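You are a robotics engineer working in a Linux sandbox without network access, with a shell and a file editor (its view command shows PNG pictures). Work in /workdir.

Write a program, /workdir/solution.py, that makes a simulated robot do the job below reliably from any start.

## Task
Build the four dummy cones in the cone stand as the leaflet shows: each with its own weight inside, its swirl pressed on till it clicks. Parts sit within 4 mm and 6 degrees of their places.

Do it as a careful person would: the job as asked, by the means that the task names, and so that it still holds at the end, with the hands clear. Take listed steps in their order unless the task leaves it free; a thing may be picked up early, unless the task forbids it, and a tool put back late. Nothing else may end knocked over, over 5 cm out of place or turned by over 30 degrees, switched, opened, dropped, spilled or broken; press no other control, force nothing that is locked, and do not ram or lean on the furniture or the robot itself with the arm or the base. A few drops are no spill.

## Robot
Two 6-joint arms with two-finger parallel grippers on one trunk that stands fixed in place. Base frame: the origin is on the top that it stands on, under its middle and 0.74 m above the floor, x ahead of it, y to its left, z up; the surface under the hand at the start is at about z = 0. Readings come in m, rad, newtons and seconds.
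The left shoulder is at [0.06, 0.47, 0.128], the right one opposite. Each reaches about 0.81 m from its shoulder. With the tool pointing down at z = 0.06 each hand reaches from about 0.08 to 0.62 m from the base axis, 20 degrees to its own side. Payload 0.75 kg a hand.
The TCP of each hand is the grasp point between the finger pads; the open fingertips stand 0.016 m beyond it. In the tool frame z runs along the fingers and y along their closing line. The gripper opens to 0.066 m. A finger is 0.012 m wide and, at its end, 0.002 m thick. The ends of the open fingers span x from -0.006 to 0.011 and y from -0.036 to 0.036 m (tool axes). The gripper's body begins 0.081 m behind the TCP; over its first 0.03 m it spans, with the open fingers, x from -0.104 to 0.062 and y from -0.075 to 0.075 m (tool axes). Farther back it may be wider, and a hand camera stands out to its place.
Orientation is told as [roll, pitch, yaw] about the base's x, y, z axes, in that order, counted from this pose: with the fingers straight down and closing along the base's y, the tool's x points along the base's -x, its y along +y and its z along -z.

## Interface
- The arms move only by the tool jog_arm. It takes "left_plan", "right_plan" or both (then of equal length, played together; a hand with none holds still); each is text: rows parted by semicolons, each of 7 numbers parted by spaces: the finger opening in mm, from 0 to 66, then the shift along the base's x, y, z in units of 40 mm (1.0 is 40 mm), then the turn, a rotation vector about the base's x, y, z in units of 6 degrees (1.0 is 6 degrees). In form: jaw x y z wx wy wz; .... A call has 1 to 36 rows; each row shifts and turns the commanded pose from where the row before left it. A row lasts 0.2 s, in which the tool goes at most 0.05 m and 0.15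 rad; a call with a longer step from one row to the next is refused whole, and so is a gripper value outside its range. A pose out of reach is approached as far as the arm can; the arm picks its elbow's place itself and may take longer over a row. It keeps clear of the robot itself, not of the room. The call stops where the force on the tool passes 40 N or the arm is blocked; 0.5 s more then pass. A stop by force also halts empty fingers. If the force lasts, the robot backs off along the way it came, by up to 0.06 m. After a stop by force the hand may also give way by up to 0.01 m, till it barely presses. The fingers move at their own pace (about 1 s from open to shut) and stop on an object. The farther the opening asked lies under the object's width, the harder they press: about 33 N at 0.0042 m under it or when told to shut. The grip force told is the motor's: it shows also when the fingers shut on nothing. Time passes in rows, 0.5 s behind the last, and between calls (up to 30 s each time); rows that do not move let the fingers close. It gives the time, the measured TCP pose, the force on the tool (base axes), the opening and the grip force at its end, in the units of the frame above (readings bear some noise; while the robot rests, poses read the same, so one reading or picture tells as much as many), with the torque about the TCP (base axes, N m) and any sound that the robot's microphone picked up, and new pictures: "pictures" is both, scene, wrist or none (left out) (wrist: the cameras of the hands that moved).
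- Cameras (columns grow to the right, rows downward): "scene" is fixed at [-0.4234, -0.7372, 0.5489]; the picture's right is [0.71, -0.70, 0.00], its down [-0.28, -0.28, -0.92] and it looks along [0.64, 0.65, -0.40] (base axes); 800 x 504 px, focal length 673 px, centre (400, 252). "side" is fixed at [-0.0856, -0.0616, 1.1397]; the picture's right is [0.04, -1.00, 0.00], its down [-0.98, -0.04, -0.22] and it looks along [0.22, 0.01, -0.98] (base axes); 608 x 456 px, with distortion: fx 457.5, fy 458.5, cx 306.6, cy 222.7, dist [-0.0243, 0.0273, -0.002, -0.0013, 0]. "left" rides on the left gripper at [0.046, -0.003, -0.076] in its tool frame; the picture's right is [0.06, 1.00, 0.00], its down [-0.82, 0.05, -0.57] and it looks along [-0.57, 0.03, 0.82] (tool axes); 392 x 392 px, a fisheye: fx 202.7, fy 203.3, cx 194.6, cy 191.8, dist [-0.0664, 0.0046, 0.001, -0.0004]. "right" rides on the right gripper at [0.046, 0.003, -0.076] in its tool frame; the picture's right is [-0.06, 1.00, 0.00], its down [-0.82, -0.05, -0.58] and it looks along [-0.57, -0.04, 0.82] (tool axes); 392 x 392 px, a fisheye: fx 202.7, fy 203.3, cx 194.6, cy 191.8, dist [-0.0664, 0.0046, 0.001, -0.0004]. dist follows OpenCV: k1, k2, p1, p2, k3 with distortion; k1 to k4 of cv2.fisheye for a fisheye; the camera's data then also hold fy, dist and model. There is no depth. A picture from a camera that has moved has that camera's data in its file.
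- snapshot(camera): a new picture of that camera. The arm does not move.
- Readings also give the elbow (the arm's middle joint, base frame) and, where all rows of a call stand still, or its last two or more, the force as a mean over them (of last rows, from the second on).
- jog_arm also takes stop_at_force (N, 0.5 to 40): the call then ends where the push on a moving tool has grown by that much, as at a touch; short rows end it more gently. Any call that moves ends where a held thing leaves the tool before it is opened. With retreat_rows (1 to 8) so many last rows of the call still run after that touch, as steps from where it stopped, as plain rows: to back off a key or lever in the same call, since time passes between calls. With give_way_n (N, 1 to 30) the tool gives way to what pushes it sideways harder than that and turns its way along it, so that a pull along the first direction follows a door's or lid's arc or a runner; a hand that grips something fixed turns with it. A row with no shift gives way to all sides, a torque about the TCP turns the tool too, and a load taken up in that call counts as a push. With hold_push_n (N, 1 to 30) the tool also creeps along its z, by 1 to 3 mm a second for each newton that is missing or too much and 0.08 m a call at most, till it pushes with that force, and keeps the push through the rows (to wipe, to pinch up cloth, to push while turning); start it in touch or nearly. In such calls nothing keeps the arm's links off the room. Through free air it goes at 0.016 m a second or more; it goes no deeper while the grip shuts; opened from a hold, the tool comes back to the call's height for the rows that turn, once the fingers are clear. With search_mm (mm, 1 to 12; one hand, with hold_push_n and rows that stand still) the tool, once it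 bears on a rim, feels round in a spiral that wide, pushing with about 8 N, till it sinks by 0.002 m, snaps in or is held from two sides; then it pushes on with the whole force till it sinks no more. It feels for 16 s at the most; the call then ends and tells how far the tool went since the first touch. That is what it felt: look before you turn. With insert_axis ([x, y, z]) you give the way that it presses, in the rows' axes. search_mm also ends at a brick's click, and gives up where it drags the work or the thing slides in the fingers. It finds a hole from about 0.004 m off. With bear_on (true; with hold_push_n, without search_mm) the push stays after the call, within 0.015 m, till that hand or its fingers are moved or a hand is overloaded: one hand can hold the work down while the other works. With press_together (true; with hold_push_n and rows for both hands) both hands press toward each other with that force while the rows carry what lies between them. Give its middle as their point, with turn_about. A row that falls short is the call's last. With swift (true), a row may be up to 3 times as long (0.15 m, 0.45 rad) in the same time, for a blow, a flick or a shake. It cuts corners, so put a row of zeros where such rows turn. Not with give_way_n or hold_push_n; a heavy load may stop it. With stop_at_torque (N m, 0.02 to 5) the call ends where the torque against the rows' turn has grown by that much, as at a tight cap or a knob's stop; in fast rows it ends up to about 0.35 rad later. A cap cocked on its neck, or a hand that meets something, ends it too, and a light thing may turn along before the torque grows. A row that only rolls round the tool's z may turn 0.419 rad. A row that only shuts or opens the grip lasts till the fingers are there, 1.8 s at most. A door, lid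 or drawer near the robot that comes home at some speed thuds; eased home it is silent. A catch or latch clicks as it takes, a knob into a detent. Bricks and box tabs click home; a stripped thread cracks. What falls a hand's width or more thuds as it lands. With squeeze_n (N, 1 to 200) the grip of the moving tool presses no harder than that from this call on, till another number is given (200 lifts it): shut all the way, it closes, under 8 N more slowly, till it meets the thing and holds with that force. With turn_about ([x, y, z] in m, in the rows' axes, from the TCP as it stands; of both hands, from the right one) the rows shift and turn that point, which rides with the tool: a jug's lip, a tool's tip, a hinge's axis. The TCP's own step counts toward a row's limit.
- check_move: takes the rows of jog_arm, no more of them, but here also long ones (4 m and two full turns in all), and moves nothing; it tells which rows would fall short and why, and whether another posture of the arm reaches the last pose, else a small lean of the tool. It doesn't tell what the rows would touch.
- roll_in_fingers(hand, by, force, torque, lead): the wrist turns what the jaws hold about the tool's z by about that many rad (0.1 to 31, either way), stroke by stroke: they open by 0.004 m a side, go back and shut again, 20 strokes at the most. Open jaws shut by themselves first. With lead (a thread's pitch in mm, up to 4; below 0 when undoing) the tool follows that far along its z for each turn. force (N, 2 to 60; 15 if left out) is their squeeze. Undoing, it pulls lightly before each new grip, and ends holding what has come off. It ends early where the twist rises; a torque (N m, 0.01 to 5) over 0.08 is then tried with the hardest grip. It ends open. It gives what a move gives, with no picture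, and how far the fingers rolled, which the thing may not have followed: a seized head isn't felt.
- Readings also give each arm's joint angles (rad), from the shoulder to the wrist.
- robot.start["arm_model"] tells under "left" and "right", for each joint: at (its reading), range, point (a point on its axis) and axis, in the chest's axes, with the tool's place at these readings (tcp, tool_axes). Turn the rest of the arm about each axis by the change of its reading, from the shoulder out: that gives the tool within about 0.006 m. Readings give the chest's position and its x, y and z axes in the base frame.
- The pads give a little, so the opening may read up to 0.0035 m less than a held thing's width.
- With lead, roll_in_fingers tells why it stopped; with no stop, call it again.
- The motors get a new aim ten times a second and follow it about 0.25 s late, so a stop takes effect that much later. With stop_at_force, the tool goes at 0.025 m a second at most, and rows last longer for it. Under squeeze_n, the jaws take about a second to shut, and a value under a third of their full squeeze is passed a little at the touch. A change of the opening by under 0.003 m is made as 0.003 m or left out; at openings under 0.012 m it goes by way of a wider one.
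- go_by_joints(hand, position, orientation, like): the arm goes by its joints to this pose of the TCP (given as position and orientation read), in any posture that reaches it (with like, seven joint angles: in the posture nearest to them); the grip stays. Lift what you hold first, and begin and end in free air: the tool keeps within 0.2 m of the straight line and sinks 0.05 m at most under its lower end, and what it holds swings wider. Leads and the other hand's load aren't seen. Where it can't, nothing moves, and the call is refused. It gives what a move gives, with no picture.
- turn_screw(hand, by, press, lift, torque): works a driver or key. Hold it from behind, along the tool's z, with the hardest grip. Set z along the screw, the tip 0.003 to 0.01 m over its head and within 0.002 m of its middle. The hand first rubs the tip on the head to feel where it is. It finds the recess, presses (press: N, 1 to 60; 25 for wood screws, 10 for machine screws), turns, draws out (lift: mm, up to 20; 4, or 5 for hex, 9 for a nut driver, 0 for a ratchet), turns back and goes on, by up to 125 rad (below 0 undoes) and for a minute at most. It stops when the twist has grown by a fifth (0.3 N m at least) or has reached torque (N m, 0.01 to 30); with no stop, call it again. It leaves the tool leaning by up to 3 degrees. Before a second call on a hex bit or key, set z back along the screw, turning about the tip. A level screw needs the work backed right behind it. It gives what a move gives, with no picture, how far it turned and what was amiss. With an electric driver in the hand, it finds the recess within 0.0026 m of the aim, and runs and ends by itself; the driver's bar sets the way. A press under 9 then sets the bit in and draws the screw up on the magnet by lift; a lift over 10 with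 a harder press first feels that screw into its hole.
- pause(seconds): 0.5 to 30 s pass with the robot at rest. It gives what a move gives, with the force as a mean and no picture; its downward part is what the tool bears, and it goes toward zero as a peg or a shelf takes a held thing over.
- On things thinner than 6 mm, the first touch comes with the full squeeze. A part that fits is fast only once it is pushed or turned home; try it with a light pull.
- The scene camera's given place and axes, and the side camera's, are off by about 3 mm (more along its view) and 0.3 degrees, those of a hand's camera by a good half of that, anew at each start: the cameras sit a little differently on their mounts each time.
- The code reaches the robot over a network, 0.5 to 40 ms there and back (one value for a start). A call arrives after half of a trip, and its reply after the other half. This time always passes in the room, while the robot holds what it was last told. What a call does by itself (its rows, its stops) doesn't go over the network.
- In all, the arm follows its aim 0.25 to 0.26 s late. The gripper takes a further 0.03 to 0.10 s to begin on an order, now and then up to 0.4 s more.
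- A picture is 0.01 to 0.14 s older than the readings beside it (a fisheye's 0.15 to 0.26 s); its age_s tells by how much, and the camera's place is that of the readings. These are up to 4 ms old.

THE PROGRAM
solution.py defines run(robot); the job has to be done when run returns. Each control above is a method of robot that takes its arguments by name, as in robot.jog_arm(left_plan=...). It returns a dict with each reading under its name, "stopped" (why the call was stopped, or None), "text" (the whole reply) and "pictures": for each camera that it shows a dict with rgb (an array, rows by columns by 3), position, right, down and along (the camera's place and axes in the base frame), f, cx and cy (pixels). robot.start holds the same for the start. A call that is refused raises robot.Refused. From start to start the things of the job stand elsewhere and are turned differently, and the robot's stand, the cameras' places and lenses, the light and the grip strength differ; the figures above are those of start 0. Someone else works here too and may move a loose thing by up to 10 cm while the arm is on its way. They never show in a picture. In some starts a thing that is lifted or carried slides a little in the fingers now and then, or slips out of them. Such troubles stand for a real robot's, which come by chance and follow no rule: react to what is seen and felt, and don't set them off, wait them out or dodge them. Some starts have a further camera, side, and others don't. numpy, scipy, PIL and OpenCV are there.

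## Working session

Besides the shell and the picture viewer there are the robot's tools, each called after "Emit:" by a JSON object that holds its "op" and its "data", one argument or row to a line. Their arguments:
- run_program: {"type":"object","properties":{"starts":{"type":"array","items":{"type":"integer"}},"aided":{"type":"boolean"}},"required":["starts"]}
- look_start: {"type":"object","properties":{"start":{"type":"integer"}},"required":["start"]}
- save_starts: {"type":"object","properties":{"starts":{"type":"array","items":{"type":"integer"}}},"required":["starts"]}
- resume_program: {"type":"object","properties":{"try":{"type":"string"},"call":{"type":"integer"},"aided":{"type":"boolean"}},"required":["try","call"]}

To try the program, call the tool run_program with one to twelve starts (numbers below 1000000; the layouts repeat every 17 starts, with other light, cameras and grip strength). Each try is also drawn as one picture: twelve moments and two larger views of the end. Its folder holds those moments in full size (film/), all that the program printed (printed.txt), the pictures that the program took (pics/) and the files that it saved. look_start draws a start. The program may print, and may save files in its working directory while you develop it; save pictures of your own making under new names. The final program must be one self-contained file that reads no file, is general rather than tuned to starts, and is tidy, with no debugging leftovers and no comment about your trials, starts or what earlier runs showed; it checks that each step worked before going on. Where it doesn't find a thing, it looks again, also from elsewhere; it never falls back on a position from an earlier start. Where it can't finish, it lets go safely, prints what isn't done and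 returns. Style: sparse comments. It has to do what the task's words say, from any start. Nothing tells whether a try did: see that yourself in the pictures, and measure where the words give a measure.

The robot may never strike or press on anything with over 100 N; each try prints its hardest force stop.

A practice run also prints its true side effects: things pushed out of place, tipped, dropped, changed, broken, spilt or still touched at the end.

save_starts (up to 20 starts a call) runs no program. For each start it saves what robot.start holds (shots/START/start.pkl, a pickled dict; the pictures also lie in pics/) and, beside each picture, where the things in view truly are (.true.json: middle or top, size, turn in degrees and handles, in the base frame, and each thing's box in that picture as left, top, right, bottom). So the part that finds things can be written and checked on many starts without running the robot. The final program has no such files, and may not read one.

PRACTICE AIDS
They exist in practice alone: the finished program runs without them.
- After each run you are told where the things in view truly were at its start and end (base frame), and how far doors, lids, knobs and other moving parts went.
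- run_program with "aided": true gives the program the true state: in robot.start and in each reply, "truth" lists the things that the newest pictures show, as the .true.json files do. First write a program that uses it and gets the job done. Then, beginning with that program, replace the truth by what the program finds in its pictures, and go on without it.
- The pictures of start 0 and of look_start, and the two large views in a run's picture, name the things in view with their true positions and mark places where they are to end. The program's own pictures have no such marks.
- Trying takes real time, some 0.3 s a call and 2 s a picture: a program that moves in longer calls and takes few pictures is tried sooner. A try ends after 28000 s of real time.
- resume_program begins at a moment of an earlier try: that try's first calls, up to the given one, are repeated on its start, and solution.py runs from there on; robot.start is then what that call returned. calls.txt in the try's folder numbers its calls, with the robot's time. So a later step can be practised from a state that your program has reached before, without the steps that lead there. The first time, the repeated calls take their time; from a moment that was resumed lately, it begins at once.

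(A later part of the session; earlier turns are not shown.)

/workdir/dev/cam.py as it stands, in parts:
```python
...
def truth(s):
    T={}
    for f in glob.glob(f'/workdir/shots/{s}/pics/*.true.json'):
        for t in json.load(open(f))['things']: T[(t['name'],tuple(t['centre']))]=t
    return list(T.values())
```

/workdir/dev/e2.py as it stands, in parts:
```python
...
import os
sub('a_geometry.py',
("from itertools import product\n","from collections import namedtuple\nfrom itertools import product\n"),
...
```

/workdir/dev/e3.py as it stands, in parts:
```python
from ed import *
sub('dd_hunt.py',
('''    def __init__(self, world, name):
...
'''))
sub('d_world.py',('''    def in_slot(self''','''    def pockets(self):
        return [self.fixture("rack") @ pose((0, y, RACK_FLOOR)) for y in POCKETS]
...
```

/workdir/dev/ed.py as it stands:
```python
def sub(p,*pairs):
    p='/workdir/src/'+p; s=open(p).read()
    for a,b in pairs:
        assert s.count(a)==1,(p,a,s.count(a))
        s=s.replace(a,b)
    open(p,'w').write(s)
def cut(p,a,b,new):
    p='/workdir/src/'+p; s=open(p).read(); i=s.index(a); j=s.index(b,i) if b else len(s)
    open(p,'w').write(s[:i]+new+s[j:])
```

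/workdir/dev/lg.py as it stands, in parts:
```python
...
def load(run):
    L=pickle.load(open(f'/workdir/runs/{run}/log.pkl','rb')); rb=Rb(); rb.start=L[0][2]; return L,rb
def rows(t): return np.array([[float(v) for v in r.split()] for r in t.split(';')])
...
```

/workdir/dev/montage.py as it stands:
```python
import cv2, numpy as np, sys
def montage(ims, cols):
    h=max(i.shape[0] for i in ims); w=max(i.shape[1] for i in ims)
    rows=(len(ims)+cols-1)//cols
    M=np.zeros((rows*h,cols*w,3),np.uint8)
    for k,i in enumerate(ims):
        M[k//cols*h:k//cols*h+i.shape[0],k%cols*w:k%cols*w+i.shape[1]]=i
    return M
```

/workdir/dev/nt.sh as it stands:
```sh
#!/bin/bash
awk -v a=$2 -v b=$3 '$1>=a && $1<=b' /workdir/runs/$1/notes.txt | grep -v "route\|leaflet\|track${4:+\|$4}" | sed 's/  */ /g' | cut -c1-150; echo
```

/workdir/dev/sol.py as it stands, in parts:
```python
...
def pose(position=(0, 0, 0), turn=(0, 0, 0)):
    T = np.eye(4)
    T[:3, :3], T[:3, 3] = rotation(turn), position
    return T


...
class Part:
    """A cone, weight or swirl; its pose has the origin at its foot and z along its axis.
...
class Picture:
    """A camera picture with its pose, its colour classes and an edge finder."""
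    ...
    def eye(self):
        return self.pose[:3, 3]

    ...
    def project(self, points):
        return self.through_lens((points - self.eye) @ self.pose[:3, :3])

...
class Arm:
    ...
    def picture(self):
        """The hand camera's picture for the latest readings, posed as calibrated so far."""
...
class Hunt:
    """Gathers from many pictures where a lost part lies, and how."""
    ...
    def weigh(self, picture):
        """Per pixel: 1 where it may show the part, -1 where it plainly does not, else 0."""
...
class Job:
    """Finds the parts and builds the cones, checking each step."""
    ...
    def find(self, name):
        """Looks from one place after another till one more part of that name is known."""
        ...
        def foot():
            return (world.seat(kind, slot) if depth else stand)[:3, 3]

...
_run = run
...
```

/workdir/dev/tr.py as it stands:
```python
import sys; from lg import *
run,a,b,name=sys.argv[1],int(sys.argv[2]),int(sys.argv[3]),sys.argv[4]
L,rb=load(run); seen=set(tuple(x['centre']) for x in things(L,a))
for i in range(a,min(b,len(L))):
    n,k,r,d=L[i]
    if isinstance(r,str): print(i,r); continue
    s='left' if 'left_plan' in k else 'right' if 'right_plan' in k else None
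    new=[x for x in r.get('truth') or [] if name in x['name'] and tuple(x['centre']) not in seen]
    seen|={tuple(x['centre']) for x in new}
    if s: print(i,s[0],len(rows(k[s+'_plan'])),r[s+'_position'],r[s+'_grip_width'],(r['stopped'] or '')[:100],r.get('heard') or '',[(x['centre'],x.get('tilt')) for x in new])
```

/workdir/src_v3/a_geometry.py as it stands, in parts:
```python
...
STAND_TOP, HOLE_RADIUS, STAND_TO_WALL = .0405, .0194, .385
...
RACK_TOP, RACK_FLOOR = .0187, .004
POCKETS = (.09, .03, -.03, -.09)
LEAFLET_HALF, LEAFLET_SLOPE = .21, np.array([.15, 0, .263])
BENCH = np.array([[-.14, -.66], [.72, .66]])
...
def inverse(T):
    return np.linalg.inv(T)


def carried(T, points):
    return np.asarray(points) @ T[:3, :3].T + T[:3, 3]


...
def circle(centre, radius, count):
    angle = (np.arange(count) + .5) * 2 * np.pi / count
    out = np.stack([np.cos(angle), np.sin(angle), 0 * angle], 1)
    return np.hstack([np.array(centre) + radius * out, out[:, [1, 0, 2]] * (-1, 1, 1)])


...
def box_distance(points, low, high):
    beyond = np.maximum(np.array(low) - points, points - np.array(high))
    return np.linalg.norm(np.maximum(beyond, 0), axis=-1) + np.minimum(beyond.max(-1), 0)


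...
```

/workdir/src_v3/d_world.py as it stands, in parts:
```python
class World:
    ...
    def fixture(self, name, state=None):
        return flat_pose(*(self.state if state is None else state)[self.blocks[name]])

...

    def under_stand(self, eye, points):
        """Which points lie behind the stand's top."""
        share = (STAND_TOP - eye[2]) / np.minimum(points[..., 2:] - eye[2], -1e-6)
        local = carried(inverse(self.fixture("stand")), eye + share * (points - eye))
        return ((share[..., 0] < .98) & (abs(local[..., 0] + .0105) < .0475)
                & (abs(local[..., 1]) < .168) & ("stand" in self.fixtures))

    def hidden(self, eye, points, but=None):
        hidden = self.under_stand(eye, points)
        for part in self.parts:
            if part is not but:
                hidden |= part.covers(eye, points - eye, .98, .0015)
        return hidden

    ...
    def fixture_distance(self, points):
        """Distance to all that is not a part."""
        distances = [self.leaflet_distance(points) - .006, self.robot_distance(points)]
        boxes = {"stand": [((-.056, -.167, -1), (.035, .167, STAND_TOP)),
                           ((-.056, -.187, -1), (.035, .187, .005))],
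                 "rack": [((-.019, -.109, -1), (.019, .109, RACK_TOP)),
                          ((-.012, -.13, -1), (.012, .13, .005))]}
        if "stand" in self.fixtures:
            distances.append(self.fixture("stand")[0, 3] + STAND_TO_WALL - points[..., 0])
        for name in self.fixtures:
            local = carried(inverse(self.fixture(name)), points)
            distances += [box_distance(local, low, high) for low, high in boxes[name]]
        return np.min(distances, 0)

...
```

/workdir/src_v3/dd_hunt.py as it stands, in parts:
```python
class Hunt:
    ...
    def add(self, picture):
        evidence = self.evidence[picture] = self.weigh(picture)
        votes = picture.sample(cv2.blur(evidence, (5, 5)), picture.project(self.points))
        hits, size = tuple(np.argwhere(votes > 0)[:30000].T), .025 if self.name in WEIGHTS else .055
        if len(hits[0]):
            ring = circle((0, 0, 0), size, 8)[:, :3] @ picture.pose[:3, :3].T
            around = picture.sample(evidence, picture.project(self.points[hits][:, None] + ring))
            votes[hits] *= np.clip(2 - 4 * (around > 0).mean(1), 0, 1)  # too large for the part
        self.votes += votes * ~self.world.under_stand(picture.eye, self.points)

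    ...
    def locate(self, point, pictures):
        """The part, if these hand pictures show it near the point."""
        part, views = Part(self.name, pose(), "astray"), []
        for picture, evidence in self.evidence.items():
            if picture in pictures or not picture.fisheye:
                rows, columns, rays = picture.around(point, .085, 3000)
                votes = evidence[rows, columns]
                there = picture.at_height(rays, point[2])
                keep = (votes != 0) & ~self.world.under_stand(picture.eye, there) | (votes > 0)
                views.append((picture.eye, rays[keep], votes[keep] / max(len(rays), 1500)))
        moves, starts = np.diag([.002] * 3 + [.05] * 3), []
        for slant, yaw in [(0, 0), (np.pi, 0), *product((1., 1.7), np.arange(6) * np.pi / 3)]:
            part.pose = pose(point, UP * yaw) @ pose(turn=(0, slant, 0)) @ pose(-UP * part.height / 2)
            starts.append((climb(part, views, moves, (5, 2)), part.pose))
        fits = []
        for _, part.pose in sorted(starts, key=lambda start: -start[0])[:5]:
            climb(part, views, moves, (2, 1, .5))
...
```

View /workdir/v/a.png

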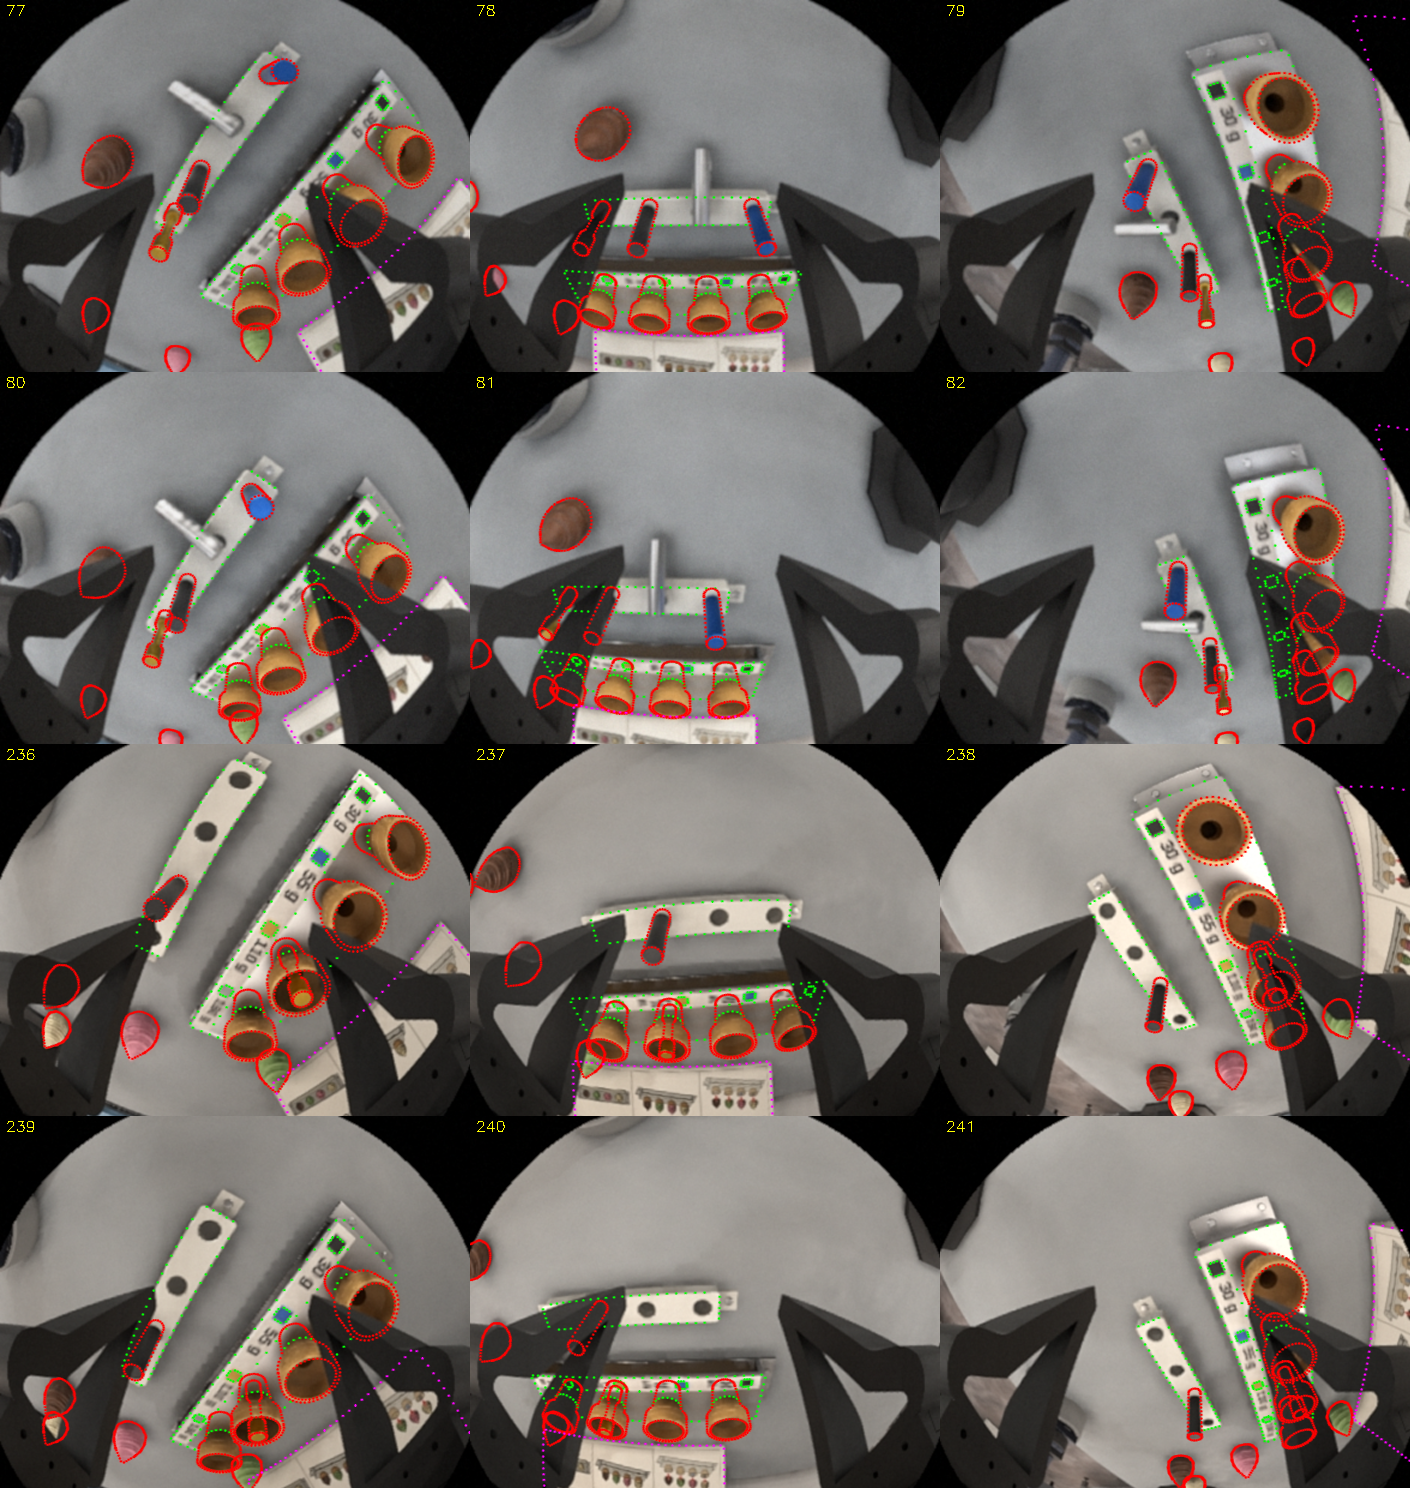

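```bash
cd /workdir && grep -l "class Hunt" runs/*/sol.py | cut -d/ -f2 | tr '\n' ' '; echo; for r in $(grep -l "DROP\|left the tool" runs/*/notes.txt | cut -d/ -f2); do echo -n "$r:$(grep -c 'NOTE DROP' runs/$r/notes.txt) "; done; echo; head -c 1500 dev/t16.py; echo; head -c 1000 dev/t17.py; ls -la dev/*.pkl; cd dev; python3 -c "
from lg import *
L,rb=load('019_start52'); print(L[77][2]['truth'][:3]); print(L[77][2].keys())"; df -h /workdir | tail -1; free -g | head -2
```

```text
015_start28 015_start29 016_start18 016_start21 016_start26 017_start30 017_start31 017_start32 017_start33 017_start34 017_start35 017_start36 017_start37 017_start38 017_start39 017_start40 017_start41 018_start42 018_start43 018_start44 018_start45 018_start46 018_start47 019_start45 019_start46 019_start48 019_start49 019_start50 019_start52 
011_start18:0 011_start21:0 011_start26:0 012_start0:0 012_start5:0 012_start6:0 012_start8:0 013_start14:0 013_start4:0 013_start5:0 013_start6:0 013_start8:0 014_start0:0 014_start12:0 014_start15:0 014_start5:0 014_start8:0 017_start32:0 017_start37:0 018_start42:3 018_start43:3 018_start44:2 018_start45:2 018_start46:3 018_start47:3 019_start45:4 019_start46:4 019_start48:4 019_start49:4 019_start50:4 019_start52:4 
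from lg import *
for run in ['017_start%d'%i for i in (30,33,35,37,38,39,41)]+['016_start21']:
    O=lags(run)
    for side in 'left','right':
        o=[x for x in O if x[0]==side]; s=''
        for j in range(6):
            pos=[];neg=[]
            for p,x in zip(o[:-1],o[1:]):
                if abs(x[3][j])>.004 and abs(p[3][j])>.004 and x[3][j]*p[3][j]<0 and x[2]<8:
                    pos.append((x[4][j]-p[4][j])*np.sign(x[3][j])/2/(SLACK[j]+SLACK_PER_METRE[j]*x[5][1]))
            s+=' %.2f±%.2f(%d)'%(np.median(pos),np.subtract(*np.percentile(pos,[75,25]))/1.35,len(pos)) if pos else ' -'
        print(run,side[0],s)

from lg import *
np.set_printoptions(precision=3)
L,rb=load('017_start32'); J=Job(rb); W=J.world
for i in list(range(88,130)):
    n,k,r,d=L[i]
    if n!='jog_arm': continue
    side='left' if 'left_plan' in k else 'right'
    a=J.arms[side=='right']; a.read(r); S=hand_shape(a.opening); H=carried(a.reading,S[:,:3]); D=W.robot_distance(H)-S[:,3]; j=D.argmin()
    if D[j]<.03 or r['stopped']: print(i,side,a.reading[:3,3],'z',a.reading[:3,2],'y',a.reading[:3,1],'%.3f'%D[j],S[j],H[j],'body' in r['text'],[ (x['centre']) for x in r.get('truth') or [] if 'cone' in x['name'] and x['centre'][0]<.15])
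-rw-r--r-- 1 agent agent 129796825 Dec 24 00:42 dev/D.pkl
-rw-r--r-- 1 agent agent 129884219 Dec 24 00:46 dev/D2.pkl
[{'name': 'dummy cone', 'centre': [0.389, 0.221, 0.043], 'size': [0.055, 0.055, 0.076], 'yaw': 30.0, 'tilt': 0, 'foot_top_z': [0.005, 0.081]}, {'name': 'ballast weight', 'centre': [0.255, 0.07, 0.044], 'size': [0.018, 0.018, 0.08], 'yaw': -90.0, 'tilt': 0, 'foot_top_z': [0.004, 0.084]}, {'name': 'dummy cone', 'centre': [0.389, 0.14, 0.043], 'size': [0.055, 0.055, 0.076], 'yaw': -100.0, 'tilt': 0, 'foot_top_z': [0.005, 0.081]}]
dict_keys(['stopped', 'text', 'time', 'left_position', 'left_orientation', 'left_wrist_force', 'left_mean force', 'left_ft_torque', 'left_grip_width', 'left_finger_force', 'left_joint angles', 'left_elbow', 'right_position', 'right_orientation', 'right_wrist_force', 'right_mean force', 'right_ft_torque', 'right_grip_width', 'right_finger_force', 'right_joint angles', 'right_elbow', "left joints allow a turn about the tool's z of", 'chest position', 'chest axes', 'truth', 'pictures'])
/dev/vda        252G  8.3G   73G  11% /
               total        used        free      shared  buff/cache   available
Mem:               3           0           2           0           0           3
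```

```bash
cd /workdir/dev && mkdir -p hunts && cat > ext.py <<'E'
# extracts every search of a logged run as plain data
import sys,pickle,importlib.util,os,numpy as np
run=sys.argv[1]
spec=importlib.util.spec_from_file_location('old',f'/workdir/runs/{run}/sol.py'); S=importlib.util.module_from_spec(spec); spec.loader.exec_module(S)
L=pickle.load(open(f'/workdir/runs/{run}/log.pkl','rb'))
class End(BaseException): pass
class Rb:
    start=L[0][2]; i=0
    class Refused(Exception): pass
    def __getattr__(s,name):
        def call(**kw):
            s.i+=1
            if s.i>=len(L): raise End
            n,k,r,d=L[s.i]
            if n!=name: print('diverged at',s.i,n,name); raise End
            if isinstance(r,str): raise s.Refused(r)
            return r
        return call
rb=Rb()
rb.start['pictures'].setdefault('side',None) if hasattr(S,'NOSIDE') else 0
pi=S.Picture.__init__
def pinit(s,d): pi(s,d); s.data=d
S.Picture.__init__=pinit
ex=S.Hunt.examine; find=S.Job.find
def examine(s,pictures,point):
    W=s.world
    cur['steps'].append(dict(i=rb.i,point=point,state=W.state.copy(),leaflet=W.leaflet,parts=[(p.name,p.pose.copy(),p.place,p.slot) for p in W.parts],
        pictures=[(p.data,p.pose.copy(),np.packbits(p.clear>0),np.packbits(p.changed)) for p in pictures]))
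    return ex(s,pictures,point)
def f(s,name):
    global cur
    cur=dict(run=run,name=name,i=rb.i,last=s.last_seen.get(name),steps=[],start={k:v for k,v in rb.start.items() if k!='pictures'})
    ok=find(s,name)
    T={}
    for n,k,r,d in L[cur['i']+1:rb.i+1]:
        if not isinstance(r,str):
            for x in r.get('truth') or []: T[tuple(x['centre'])]=x
    kind=S.Part(name,S.pose()).kind
    if cur['steps']:
        known=[S.Part(n,p).middle for n,p,*_ in cur['steps'][-1]['parts'] if S.Part(n,p).kind==kind]
        cur['truth']=[x for c,x in T.items() if kind in x['name'] and all(np.linalg.norm(k-c)>.012 for k in known)]
        print(run,cur['i'],name,ok,len(cur['steps']),[(x['centre'],x['tilt']) for x in cur['truth']][-3:])
        pickle.dump(cur,open(f'hunts/{run}_{cur["i"]:03d}_{name}.pkl','wb'))
    return ok
S.Hunt.examine=examine; S.Job.find=f
try: S._run(rb)
except End: pass
E
time (ls ../runs | grep "^018\|^019\|017_start3[27]" | OMP_NUM_THREADS=1 xargs -P2 -n1 python3 ext.py > ext.txt 2>&1); sort ext.txt | cut -c1-150
```

```text
017_start32 107 cone True 1 [([0.081, -0.004, 0.023], 79)]
017_start32 231 pink True 1 [([0.126, -0.246, 0.024], 99)]
017_start32 83 cone True 1 [([0.072, 0.007, 0.023], 79)]
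017_start37 149 steel True 1 [([0.255, -0.07, 0.044], 0)]
018_start42 142 black True 1 [([0.253, 0.032, 0.029], 90)]
018_start42 23 cone True 1 [([0.101, 0.141, 0.023], 79)]
018_start42 255 pink False 26 [([-0.162, -0.176, -0.718], 117)]
018_start42 313 pink False 26 []
018_start43 108 cone True 1 [([0.33, 0.264, 0.023], 79)]
018_start43 199 brass True 2 [([0.292, -0.238, 0.009], 90)]
018_start43 270 pink True 1 [([0.259, -0.349, 0.035], 0)]
018_start44 131 black True 2 [([0.153, -0.076, 0.009], 90)]
018_start44 218 green True 1 [([0.388, -0.042, 0.1], 0)]
018_start44 236 green True 1 [([0.389, -0.042, 0.1], 0)]
018_start44 256 green True 1 [([0.389, -0.042, 0.1], 0)]
018_start44 274 green True 1 [([0.389, -0.042, 0.1], 0)]
018_start44 293 green True 1 [([0.389, -0.041, 0.1], 0)]
018_start44 312 green True 1 [([0.39, -0.041, 0.1], 0)]
018_start44 33 cone True 2 [([0.542, 0.347, 0.023], 79)]
018_start44 333 green True 1 [([0.101, -0.055, 0.035], 0), ([0.389, -0.04, 0.1], 0)]
018_start44 351 green True 1 [([0.101, -0.055, 0.035], 0), ([0.389, -0.04, 0.1], 0)]
018_start44 370 green True 1 [([0.101, -0.055, 0.035], 0), ([0.388, -0.042, 0.1], 0)]
018_start44 389 green True 1 [([0.101, -0.055, 0.035], 0), ([0.389, -0.042, 0.1], 0)]
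018_start44 411 green True 1 [([0.101, -0.055, 0.035], 0), ([0.389, -0.04, 0.1], 0)]
018_start44 429 green True 1 [([0.101, -0.055, 0.035], 0), ([0.388, -0.043, 0.1], 0)]
018_start44 448 green True 1 [([0.101, -0.055, 0.035], 0), ([0.389, -0.041, 0.1], 0)]
018_start44 467 green True 1 [([0.101, -0.055, 0.035], 0), ([0.389, -0.043, 0.1], 0)]
018_start44 486 green True 1 [([0.101, -0.055, 0.035], 0), ([0.389, -0.042, 0.1], 0)]
018_start45 122 brass True 1 [([0.168, -0.034, 0.009], 90)]
018_start45 51 cone True 1 [([0.316, -0.002, 0.023], 80)]
018_start46 100 brass True 1 [([0.154, -0.079, 0.009], 90)]
018_start46 232 pink True 1 [([0.269, -0.412, 0.035], 0)]
018_start46 37 cone True 1 [([0.316, 0.379, 0.023], 79)]
018_start47 150 black True 1 [([0.239, 0.015, 0.009], 90)]
018_start47 244 cream True 1 [([0.12, -0.224, 0.035], 0)]
018_start47 51 cone True 1 [([0.276, 0.175, 0.023], 80)]
019_start45 151 blue True 1 [([0.145, 0.051, 0.021], 71)]
019_start45 190 steel True 6 [([0.224, -0.096, 0.081], 121)]
019_start45 218 black True 2 [([0.178, -0.029, 0.009], 90), ([0.224, -0.096, 0.081], 121)]
019_start45 232 steel True 9 [([0.224, -0.096, 0.081], 121)]
019_start45 268 steel True 3 [([0.226, -0.097, 0.082], 108)]
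019_start45 285 black True 1 [([0.167, -0.033, 0.009], 90), ([0.226, -0.097, 0.082], 108)]
019_start45 295 black True 1 [([0.162, -0.035, 0.009], 90), ([0.226, -0.097, 0.082], 108)]
019_start45 81 brass True 1 [([0.137, 0.002, 0.021], 109)]
019_start46 139 steel True 3 [([0.062, -0.006, 0.021], 108), ([0.144, 0.119, 0.009], 90)]
019_start46 149 brass False 26 [([0.062, -0.006, 0.021], 108)]
019_start46 210 blue False 20 [([-0.301, 0.034, -0.731], 90), ([0.062, -0.006, 0.021], 108), ([0.139, 0.12, 0.009], 90)]
019_start46 253 black True 1 [([-0.301, 0.034, -0.731], 90), ([0.062, -0.006, 0.021], 108), ([0.139, 0.12, 0.009], 90)]
019_start46 256 blue False 21 [([-0.301, 0.034, -0.731], 90), ([0.062, -0.006, 0.021], 108), ([0.139, 0.12, 0.009], 90)]
019_start46 76 brass False 26 [([0.062, -0.006, 0.021], 108)]
019_start48 118 brass True 2 [([0.278, -0.121, 0.009], 90)]
019_start48 165 blue False 18 [([-0.523, 0.04, -0.731], 90)]
019_start48 206 blue False 18 [([-0.523, 0.04, -0.731], 90), ([0.013, 0.073, 0.009], 90)]
019_start48 235 steel False 26 [([-0.523, 0.04, -0.731], 90), ([0.013, 0.073, 0.009], 90)]
019_start49 142 black True 1 [([0.27, -0.088, 0.009], 90)]
019_start49 157 brass True 1 [([0.205, -0.14, 0.044], 0)]
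019_start49 186 steel True 5 [([0.395, -0.121, 0.009], 90)]
019_start49 208 black True 1 [([0.267, -0.085, 0.009], 90)]
019_start49 219 black True 1 [([0.262, -0.084, 0.009], 90)]
019_start49 275 steel True 1 [([0.401, -0.12, 0.009], 90)]
019_start49 288 steel True 1 [([0.401, -0.12, 0.009], 90)]
019_start49 297 steel True 1 [([0.41, -0.119, 0.009], 90)]
019_start49 377 green True 2 [([0.559, -0.538, 0.035], 0)]
019_start49 99 blue True 2 [([0.233, 0.059, 0.009], 90)]
019_start50 141 steel False 26 [([-0.22, -0.16, -0.731], 90)]
019_start50 208 black True 2 [([0.183, 0.083, 0.009], 90)]
019_start50 81 brass True 1 [([0.183, -0.011, 0.009], 90)]
019_start50 96 blue True 2 [([0.184, 0.125, 0.009], 90)]
019_start52 136 brass True 1 [([0.31, 0.087, 0.009], 90), ([0.223, 0.131, 0.023], 113)]
019_start52 139 steel False 26 [([0.223, 0.131, 0.023], 113)]
019_start52 199 blue True 1 [([0.317, 0.177, 0.009], 90), ([0.223, 0.131, 0.023], 113)]
019_start52 211 black True 10 [([0.311, 0.062, 0.009], 90), ([0.223, 0.131, 0.023], 113)]
019_start52 272 blue True 1 [([0.31, 0.178, 0.009], 90), ([0.221, 0.131, 0.023], 112)]
019_start52 307 brass True 1 [([0.327, 0.091, 0.009], 90), ([0.221, 0.131, 0.023], 112)]
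019_start52 316 brass True 1 [([0.318, 0.088, 0.009], 90), ([0.221, 0.131, 0.023], 112)]
019_start52 325 brass True 2 [([0.313, 0.086, 0.009], 90), ([0.221, 0.131, 0.023], 112)]
019_start52 337 brass True 7 [([0.305, 0.083, 0.009], 90), ([0.221, 0.131, 0.023], 112)]
019_start52 364 brass True 1 [([0.299, 0.068, 0.009], 90), ([0.221, 0.131, 0.023], 112)]
019_start52 373 brass True 1 [([0.307, 0.052, 0.009], 90), ([0.221, 0.131, 0.023], 112)]
019_start52 382 brass False 26 [([0.303, 0.041, 0.009], 90), ([0.221, 0.131, 0.023], 112)]
019_start52 434 brass True 8 [([0.303, 0.041, 0.009], 90), ([0.221, 0.131, 0.023], 112)]
019_start52 463 brass True 9 [([0.302, 0.027, 0.009], 90), ([0.221, 0.131, 0.023], 112)]
019_start52 76 steel False 26 [([0.223, 0.131, 0.023], 113)]
All four cones are built.
All four cones are built.
All four cones are built.
All four cones are built.
All four cones are built.
All four cones are built.
Not done: the swirl of place 1, the swirl of place 3, the swirl of place 4. Last trouble: the green is not seen in its place.
Not done: the swirl of place 2. Last trouble: no further swirl is found within reach.
Not done: the swirl of place 4. Last trouble: the brown does not go down.
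Not done: the weight of place 2, the weight of place 3, the swirl of place 2, the swirl of place 3. Last trouble: no further weight is found within re
Not done: the weight of place 3, the swirl of place 3. Last trouble: no further weight is found within reach.
Not done: the weight of place 4, the swirl of place 4. Last trouble: no further weight is found within reach.
diverged at 216 jog_arm snapshot
diverged at 308 jog_arm snapshot
real	8m42.813s
user	14m15.050s
sys	0m4.778s
```

```bash
cd /workdir/dev && grep "NOTE\|SETBACK" ../runs/018_start44/notes.txt | head -12 | cut -c1-140; ./nt.sh 018_start44 200 222 settle | head -40; python3 tr.py 018_start44 205 222 dummy
```

```text
0 NOTE victims ['cone', 'black', 'brown']
31 NOTE DROP cone 7 18
31 SETBACK dropped [None, None]
39 NOTE found cone stand 2 [386.9 -41.7  42.5] 0
129 NOTE DROP black 3 10
129 SETBACK dropped [None, None]
138 NOTE found black astray None [149.2 -77.6   7.9] 90
217 SETBACK the green is not seen in its place [None, None]
221 NOTE found green astray None [385.1 -44.1 100.8] 1
235 SETBACK the green is not seen in its place [None, None]
239 NOTE found green astray None [385.4 -43.9 100.8] 1
255 SETBACK the green is not seen in its place [None, None]
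200 press 20 [-0.3 -0.8 0.5 2.2 -1.1 8. ] [ 3.3 5.5 17.8] True
203 placed pink 1 0.9 [ 0.6 0.4 1.4 4.4 4.5 -0. ]
203 PLAN green 2 0.1 right 5 None 
204 sight green [ 564.5 -379.9 35.8] [98. 98.] 0
207 sight green [ 564.4 -379.6 35.4] [100. 94.] 0
208 grip 0.0529
208 inhand 0.96
208 hold [ 0.2 -0.2 0. 1.5 5.7 -0.1] 0.0529 True
209 put cost 0.02992147547509028
210 like 0.81
211 like 0.97
213 down 4 True [-0.6 0.7 -1. -1.3 -0.5 -0. ] [0.1 0.8 1.8]
214 press 12 [-0.8 -2. -7.6 -8.3 5.3 -3.1] [ 0.8 1.6 12. ] False
217 placed green 2 0.36 [ 0.5 -0.1 -3.1 3.3 -0.4 -0. ]
217 RETRY the green is not seen in its place None
217 SETBACK the green is not seen in its place [None, None]
221 seat stand 0 0.11 7 [-1.1 0.2 0.2]
221 seat stand 2 0.47 94 [-1.2 -1.3 -3. ]
221 seat stand 3 0.27 52 [ 2.4 -0.2 0.7]
221 lead green [384.7 -42. 100. ] 2.8
221 locate green [385.1 -44.1 100.8] lean 1 share 0.90 n 163 fill 1.00 gap 65.3
221 lead green [408.7 -54. 85. ] 2.83
221 NOTE found green astray None [385.1 -44.1 100.8] 1
221 PLAN green 2 2.1 right 5 None 
222 refit 0.98
222 sight green [385.1 -44.7 101.6] [ 0. 98.] 0

205 r 3 [0.5714, -0.3778, 0.0739] 0.0643   []
206 r 1 [0.5711, -0.3772, 0.068] 0.0643   []
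207 r 10 [0.5709, -0.3767, 0.0281] 0.0643   []
208 r 4 [0.5704, -0.3758, 0.0267] 0.0529   []
209 r 4 [0.5707, -0.3759, 0.0535] 0.0529   [([0.568, -0.377, 0.062], 1)]
210 r 21 [0.3963, -0.032, 0.1412] 0.0529   [([0.398, -0.037, 0.149], 1)]
211 r 4 [0.388, -0.0345, 0.1284] 0.0529   [([0.389, -0.04, 0.136], 0)]
212 r 1 [0.3875, -0.0348, 0.1232] 0.0529   [([0.389, -0.04, 0.131], 0)]
213 r 6 [0.3879, -0.0337, 0.1022] 0.0529   [([0.389, -0.039, 0.11], 0)]
214 r 2 [0.3877, -0.0364, 0.0916] 0.0529   [([0.389, -0.041, 0.1], 0)]
215 r 1 [0.3884, -0.0351, 0.0925] 0.0529   [([0.39, -0.04, 0.101], 1)]
216 r 2 [0.3886, -0.035, 0.0922] 0.0639   [([0.388, -0.042, 0.1], 0)]
217 r 8 [0.3899, -0.0333, 0.136] 0.0639   []
218 r 2 [0.3902, -0.0328, 0.15] 0.0639   []
219 r 4 [0.3881, -0.0376, 0.1632] 0.0639   []
220 r 15 [0.4228, -0.1289, 0.1739] 0.0639   []
221 r 27 [0.2833, -0.0326, 0.1854] 0.0639   []
```

```bash
cd /workdir/dev; rm hunts/018_start42_313_pink.pkl; export OMP_NUM_THREADS=1; time python3 th.py "" 6 | sed 's/  */ /g' > th0.txt; grep -c . th0.txt; grep -v "step 1/.*deg [0-9]*s$" th0.txt
```

```text
67
018 42_255_pink [-157 -180 -718] tilt 117 step 6/26 none 12s
018 43_199_brass [ 297 -238 9] tilt 90 step 2/2 astray err 1 mm 0 deg 1s
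018 44_033_cone [539 345 23] tilt 79 step 2/2 astray err 2 mm 0 deg 1s
018 44_131_black [150 -78 9] tilt 90 step 2/2 astray err 1 mm 0 deg 1s
019 45_190_steel [229 -96 81] tilt 121 step 6/6 astray err 50 mm 27 deg WRONG 4s
019 45_218_black [183 -29 9] tilt 90 step 2/2 astray err 1 mm 1 deg 2s
019 45_232_steel [229 -96 81] tilt 121 step 6/9 MISSED 5s
019 45_268_steel [231 -97 82] tilt 108 step 3/3 stand err 43 mm 72 deg WRONG 2s
019 46_076_brass [69 -7 21] tilt 108 step 1/26 astray err 14 mm 22 deg WRONG 1s
019 46_139_steel [151 118 9] tilt 90 step 3/3 astray err 6 mm 4 deg ROUGH 3s
019 46_149_brass [69 -7 21] tilt 108 step 6/26 MISSED 8s
019 46_210_blue [-294 33 -731] tilt 90 step 6/20 none 1s
019 46_256_blue [-294 33 -731] tilt 90 step 6/21 none 1s
019 48_165_blue [-522 42 -731] tilt 90 step 6/18 none 1s
019 48_206_blue [-522 42 -731] tilt 90 step 6/18 none 1s
019 48_235_steel [14 75 9] tilt 90 step 6/26 MISSED 4s
019 49_099_blue [240 59 9] tilt 90 step 2/2 astray err 1 mm 1 deg 1s
019 49_186_steel [ 402 -121 9] tilt 90 step 5/5 astray err 1 mm 3 deg 4s
019 49_275_steel [ 408 -120 9] tilt 90 step 1/1 astray err 23 mm 37 deg WRONG 1s
019 49_377_green [ 566 -538 35] tilt 0 step 2/2 bench err 3 mm 0 deg 1s
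019 50_096_blue [185 127 9] tilt 90 step 2/2 astray err 1 mm 0 deg 1s
019 50_141_steel [-219 -158 -731] tilt 90 step 6/26 none 6s
019 50_208_black [184 85 9] tilt 90 step 2/2 astray err 1 mm 2 deg 1s
019 52_076_steel [230 130 23] tilt 113 step 6/26 MISSED 8s
019 52_139_steel [230 130 23] tilt 113 step 6/26 MISSED 7s
019 52_211_black [318 61 9] tilt 90 step 6/10 MISSED 4s
019 52_325_brass [320 85 9] tilt 90 step 2/2 astray err 1 mm 1 deg 3s
019 52_337_brass [312 82 9] tilt 90 step 6/7 MISSED 10s
019 52_382_brass [310 40 9] tilt 90 step 6/26 MISSED 11s
019 52_434_brass [310 40 9] tilt 90 step 6/8 MISSED 11s
019 52_463_brass [309 26 9] tilt 90 step 6/9 MISSED 9s
real	1m29.065s
user	2m50.525s
sys	0m0.550s
```

```bash
cd /workdir/dev; export OMP_NUM_THREADS=1; cat > tv.py <<'E'
from th import *
ims=[]
for key in sys.argv[1:]:
    f=glob.glob('hunts/*%s*'%key)[0]; h=pickle.load(open(f,'rb')); J=world(h,h['steps'][0]); W=J.world; c,tilt=truth(h,W); H=Hunt(W,h['name'],h['last']); a=[];b=[]
    for p in pics(h['steps'][0]):
        u=p.project(c); crop=lambda im:cv2.resize(cv2.getRectSubPix(im,(120,120),tuple(map(float,u))),None,fx=2,fy=2,interpolation=cv2.INTER_CUBIC)
        a.append(crop(np.ascontiguousarray(p.rgb[...,::-1].astype(np.uint8)))); b.append(crop(cv2.cvtColor((H.weigh(p)*120+128).astype(np.uint8),cv2.COLOR_GRAY2BGR)))
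    cv2.putText(a[0],key,(3,12),0,.5,(0,255,255)); ims+=a+b
cv2.imwrite('/workdir/v/a.png',montage(ims,6))
E
python3 tv.py 52_382 52_211 49_275 46_139 52_076 45_190; V=1 python3 th.py 52_382 2;  V=1 python3 th.py 52_211 2
```

```text
   lead brass [310.2  42.    9. ] 2.982
   locate brass [310.1  39.1   6. ] lean 90 share 0.54 n 114 fill 0.99 gap -2.8
   lead brass [310.2  72.    9. ] 2.982
   locate brass [310.   39.6   6.1] lean 90 share 0.53 n 107 fill 0.99 gap -2.9
   lead brass [316.2  12.    9. ] 2.961531288146973
   locate brass [310.   39.6   6.3] lean 89 share 0.53 n 110 fill 0.99 gap -3.0
   lead brass [310.2  42.    9. ] 2.796296901226044
   locate brass [309.6  38.4   6.3] lean 89 share 0.56 n 83 fill 1.00 gap -3.2
   lead brass [304.2  72.    9. ] 2.982
   locate brass [309.7  38.4   5.9] lean 88 share 0.55 n 80 fill 1.00 gap -4.0
   lead brass [316.2  12.    9. ] 1.0385624833106997
019 52_382_brass         [310  40   9] tilt  90 step 2/26 MISSED 4s
   lead black [328.3  42.   22. ] 2.956
   locate black [355.9  39.9   4.4] lean 80 share 0.68 n 43 fill 0.81 gap -11.2
   lead black [304.3  90.    9. ] 1.794343716621399
   locate black [341.  110.9   8.4] lean 58 share 0.47 n 40 fill 0.81 gap -19.8
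   lead black [334.3 204.   22. ] 1.7841250298023223
   lead black [334.3 198.   22. ] 3.4999453348517418
   locate black [345.3 209.1  13.7] lean 88 share 0.42 n 22 fill 0.83 gap 3.5
   lead black [334.3 132.   22. ] 2.3119765499085188
   locate black [333.9 173.7  24.8] lean 70 share 0.43 n 49 fill 0.98 gap 3.4
   lead black [328.3  30.    9. ] 1.5707500047683718
019 52_211_black         [318  61   9] tilt  90 step 2/10 MISSED 2s
```

View /workdir/v/a.png

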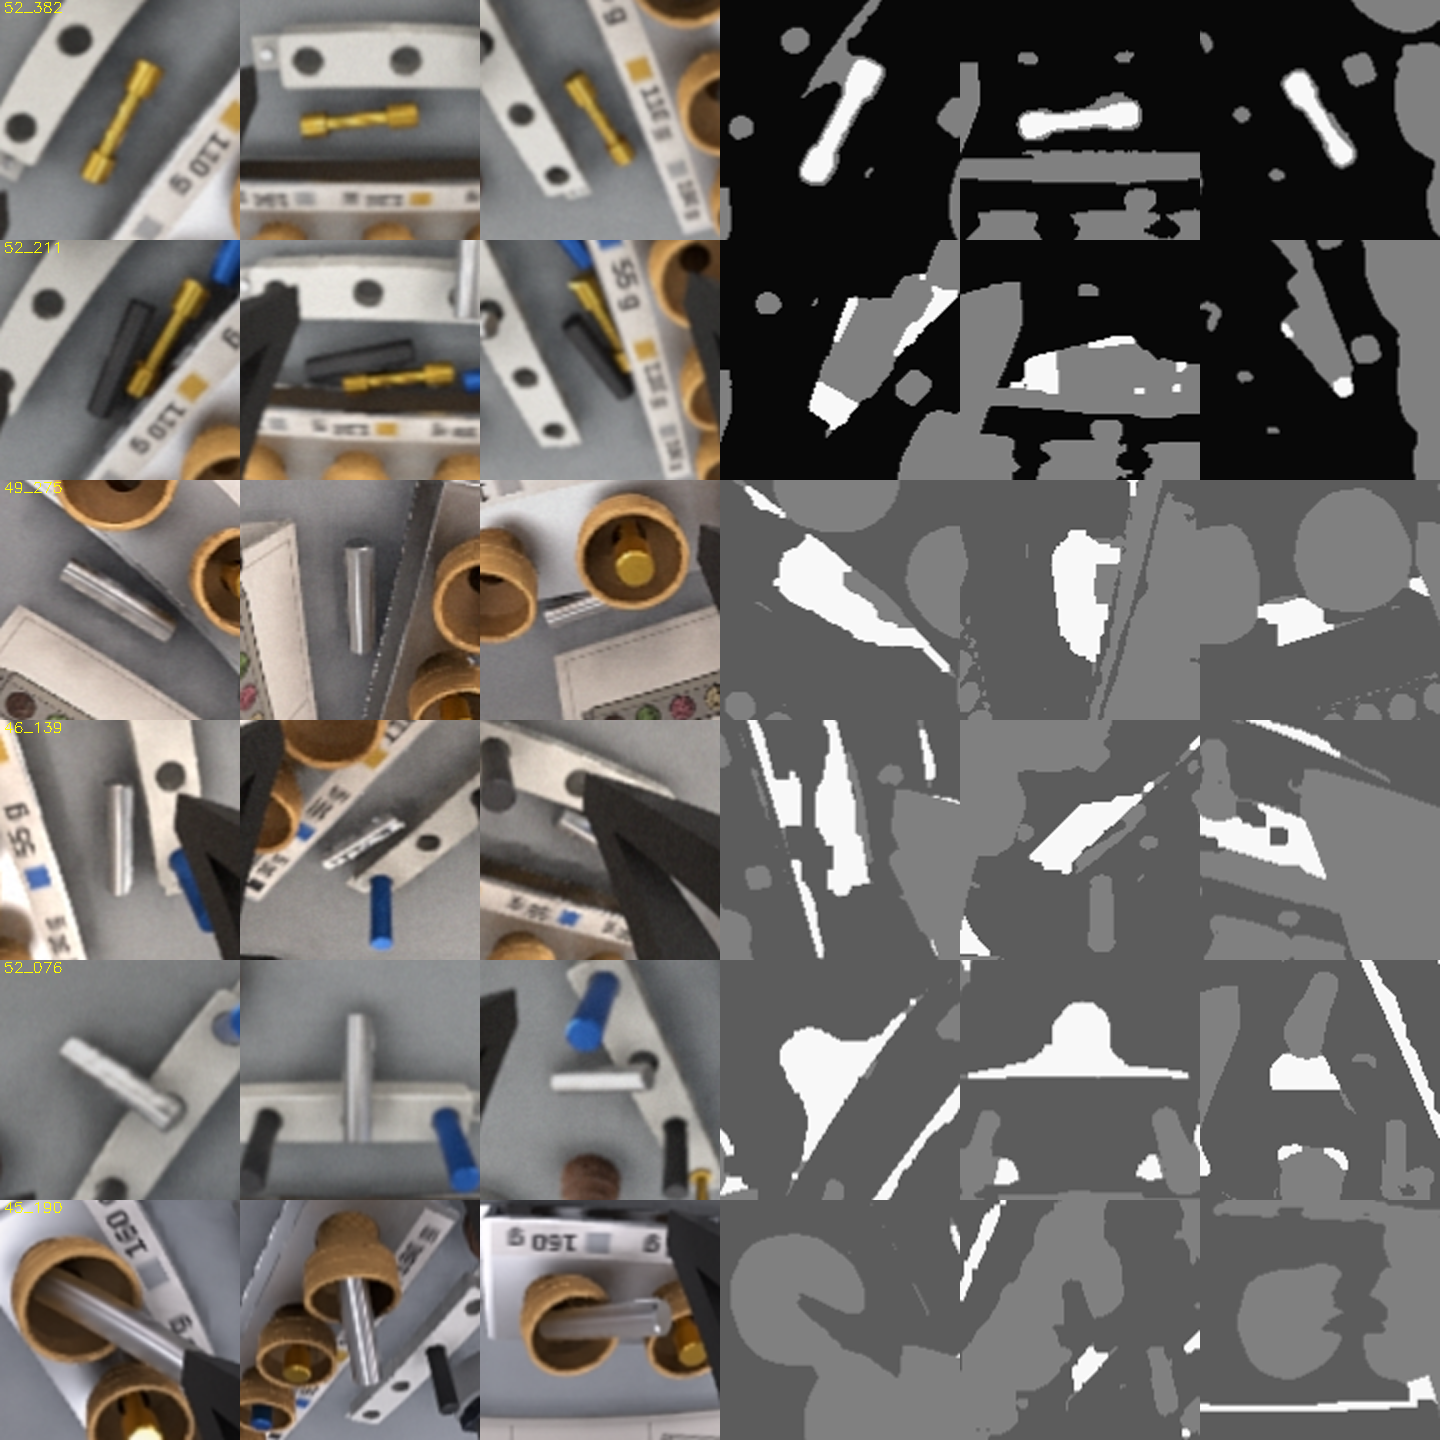

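```bash
cd /workdir/dev; cat > t19.py <<'E'
from lg import *
for run in '011_start18 011_start21 011_start26 017_start32 017_start37 019_start49'.split():
    L,rb=load(run)
    for i,(n,k,r,d) in enumerate(L):
        if not isinstance(r,str) and 'left the tool' in (r.get('stopped') or ''):
            s='left' if 'left_plan' in k else 'right'
            p=L[i-1][2] if s+'_position' in L[i-1][2] else L[i-2][2]
            print(run,i,r['stopped'][:20],'of',len(rows(k[s+'_plan'])),'width',p[s+'_grip_width'],p[s+'_position'],'->',r[s+'_position'])
E
python3 t19.py
```

```text
011_start18 92 stopped in row 1 (le of 9 width 0.0139 [0.2634, 0.008, 0.1072] -> [0.264, 0.0074, 0.1128]
011_start21 46 stopped in row 13 (l of 17 width 0.0524 [0.3439, 0.2674, 0.1031] -> [0.3494, 0.0082, 0.1754]
011_start26 120 stopped in row 5 (ri of 9 width 0.0166 [0.258, 0.0372, 0.1118] -> [0.3329, 0.017, 0.1776]
017_start32 81 stopped in row 4 (ri of 20 width 0.0517 [0.1167, 0.0608, 0.0986] -> [0.1278, 0.0599, 0.1721]
017_start32 229 stopped in row 5 (ri of 22 width 0.0524 [0.0496, -0.2108, 0.0524] -> [0.0549, -0.1995, 0.1555]
017_start37 147 stopped in row 4 (ri of 4 width 0.017 [0.2599, -0.0726, 0.083] -> [0.2605, -0.0733, 0.1108]
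019_start49 375 stopped in row 5 (ri of 20 width 0.053 [0.5341, -0.3197, 0.0532] -> [0.5398, -0.3183, 0.165]
```

```bash
cd /workdir/dev; cat > e4.py <<'E'
from ed import *
cut('d_world.py','    def under_stand(','    def hidden(','''    def screened(self, eye, points):
        """Which points lie behind the top of the stand, the rack or the mast's foot."""
        def crossing(top):
            share = (top - eye[2]) / np.minimum(points[..., 2:] - eye[2], -1e-6)
            return np.where(share < .98, eye + share * (points - eye), 9)

        screened = np.linalg.norm(crossing(.04)[..., :2], axis=-1) < .052
        for name in self.fixtures:
            low, high = BOXES[name][0]
            local = carried(inverse(self.fixture(name)), crossing(high[2]))
            screened |= box_distance(local, low, high) < .001
        return screened

''')
sub('d_world.py',('self.under_stand(eye, points)','self.screened(eye, points)'),
('''        boxes = {"stand": [((-.056, -.167, -1), (.035, .167, STAND_TOP)),
                           ((-.056, -.187, -1), (.035, .187, .005))],
                 "rack": [((-.019, -.109, -1), (.019, .109, RACK_TOP)),
                          ((-.012, -.13, -1), (.012, .13, .005))]}
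''',''),('in boxes[name]','in BOXES[name]'))
sub('a_geometry.py',('LEAFLET_HALF, LEAFLET_SLOPE =','''BOXES = {"stand": [((-.056, -.167, -1), (.035, .167, STAND_TOP)),
                   ((-.056, -.187, -1), (.035, .187, .005))],
         "rack": [((-.019, -.109, -1), (.019, .109, RACK_TOP)),
                  ((-.012, -.13, -1), (.012, .13, .005))]}
LEAFLET_HALF, LEAFLET_SLOPE ='''))
sub('dd_hunt.py',('self.world.under_stand(picture.eye, self.points)','self.world.screened(picture.eye, self.points)'),('self.world.under_stand(picture.eye, there)','self.world.screened(picture.eye, there)'))
E
python3 e4.py; bash build.sh final; cd /workdir/dev; cat > t20.py <<'E'
from th import *
ims=[]
for key,k in ('46_076',0),('46_076',1),('32_083',0):
    h=pickle.load(open(glob.glob('hunts/*%s*'%key)[0],'rb')); J=world(h,h['steps'][k]); W=J.world
    for p in pics(h['steps'][k]):
        im=cv2.resize(np.ascontiguousarray(p.rgb[...,::-1].astype(np.uint8)),None,fx=2,fy=2)
        for u in p.project(circle((0,0,.04),.052,40)[:,:3]): cv2.circle(im,tuple((u*2).astype(int).tolist()),1,(0,0,255))
        ims.append(cv2.getRectSubPix(im,(300,260),tuple(map(float,2*p.project(np.array([.02,0,.03]))))))
cv2.imwrite('/workdir/v/a.png',montage(ims,5))
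E
python3 t20.py
```

```text
(no output)
```

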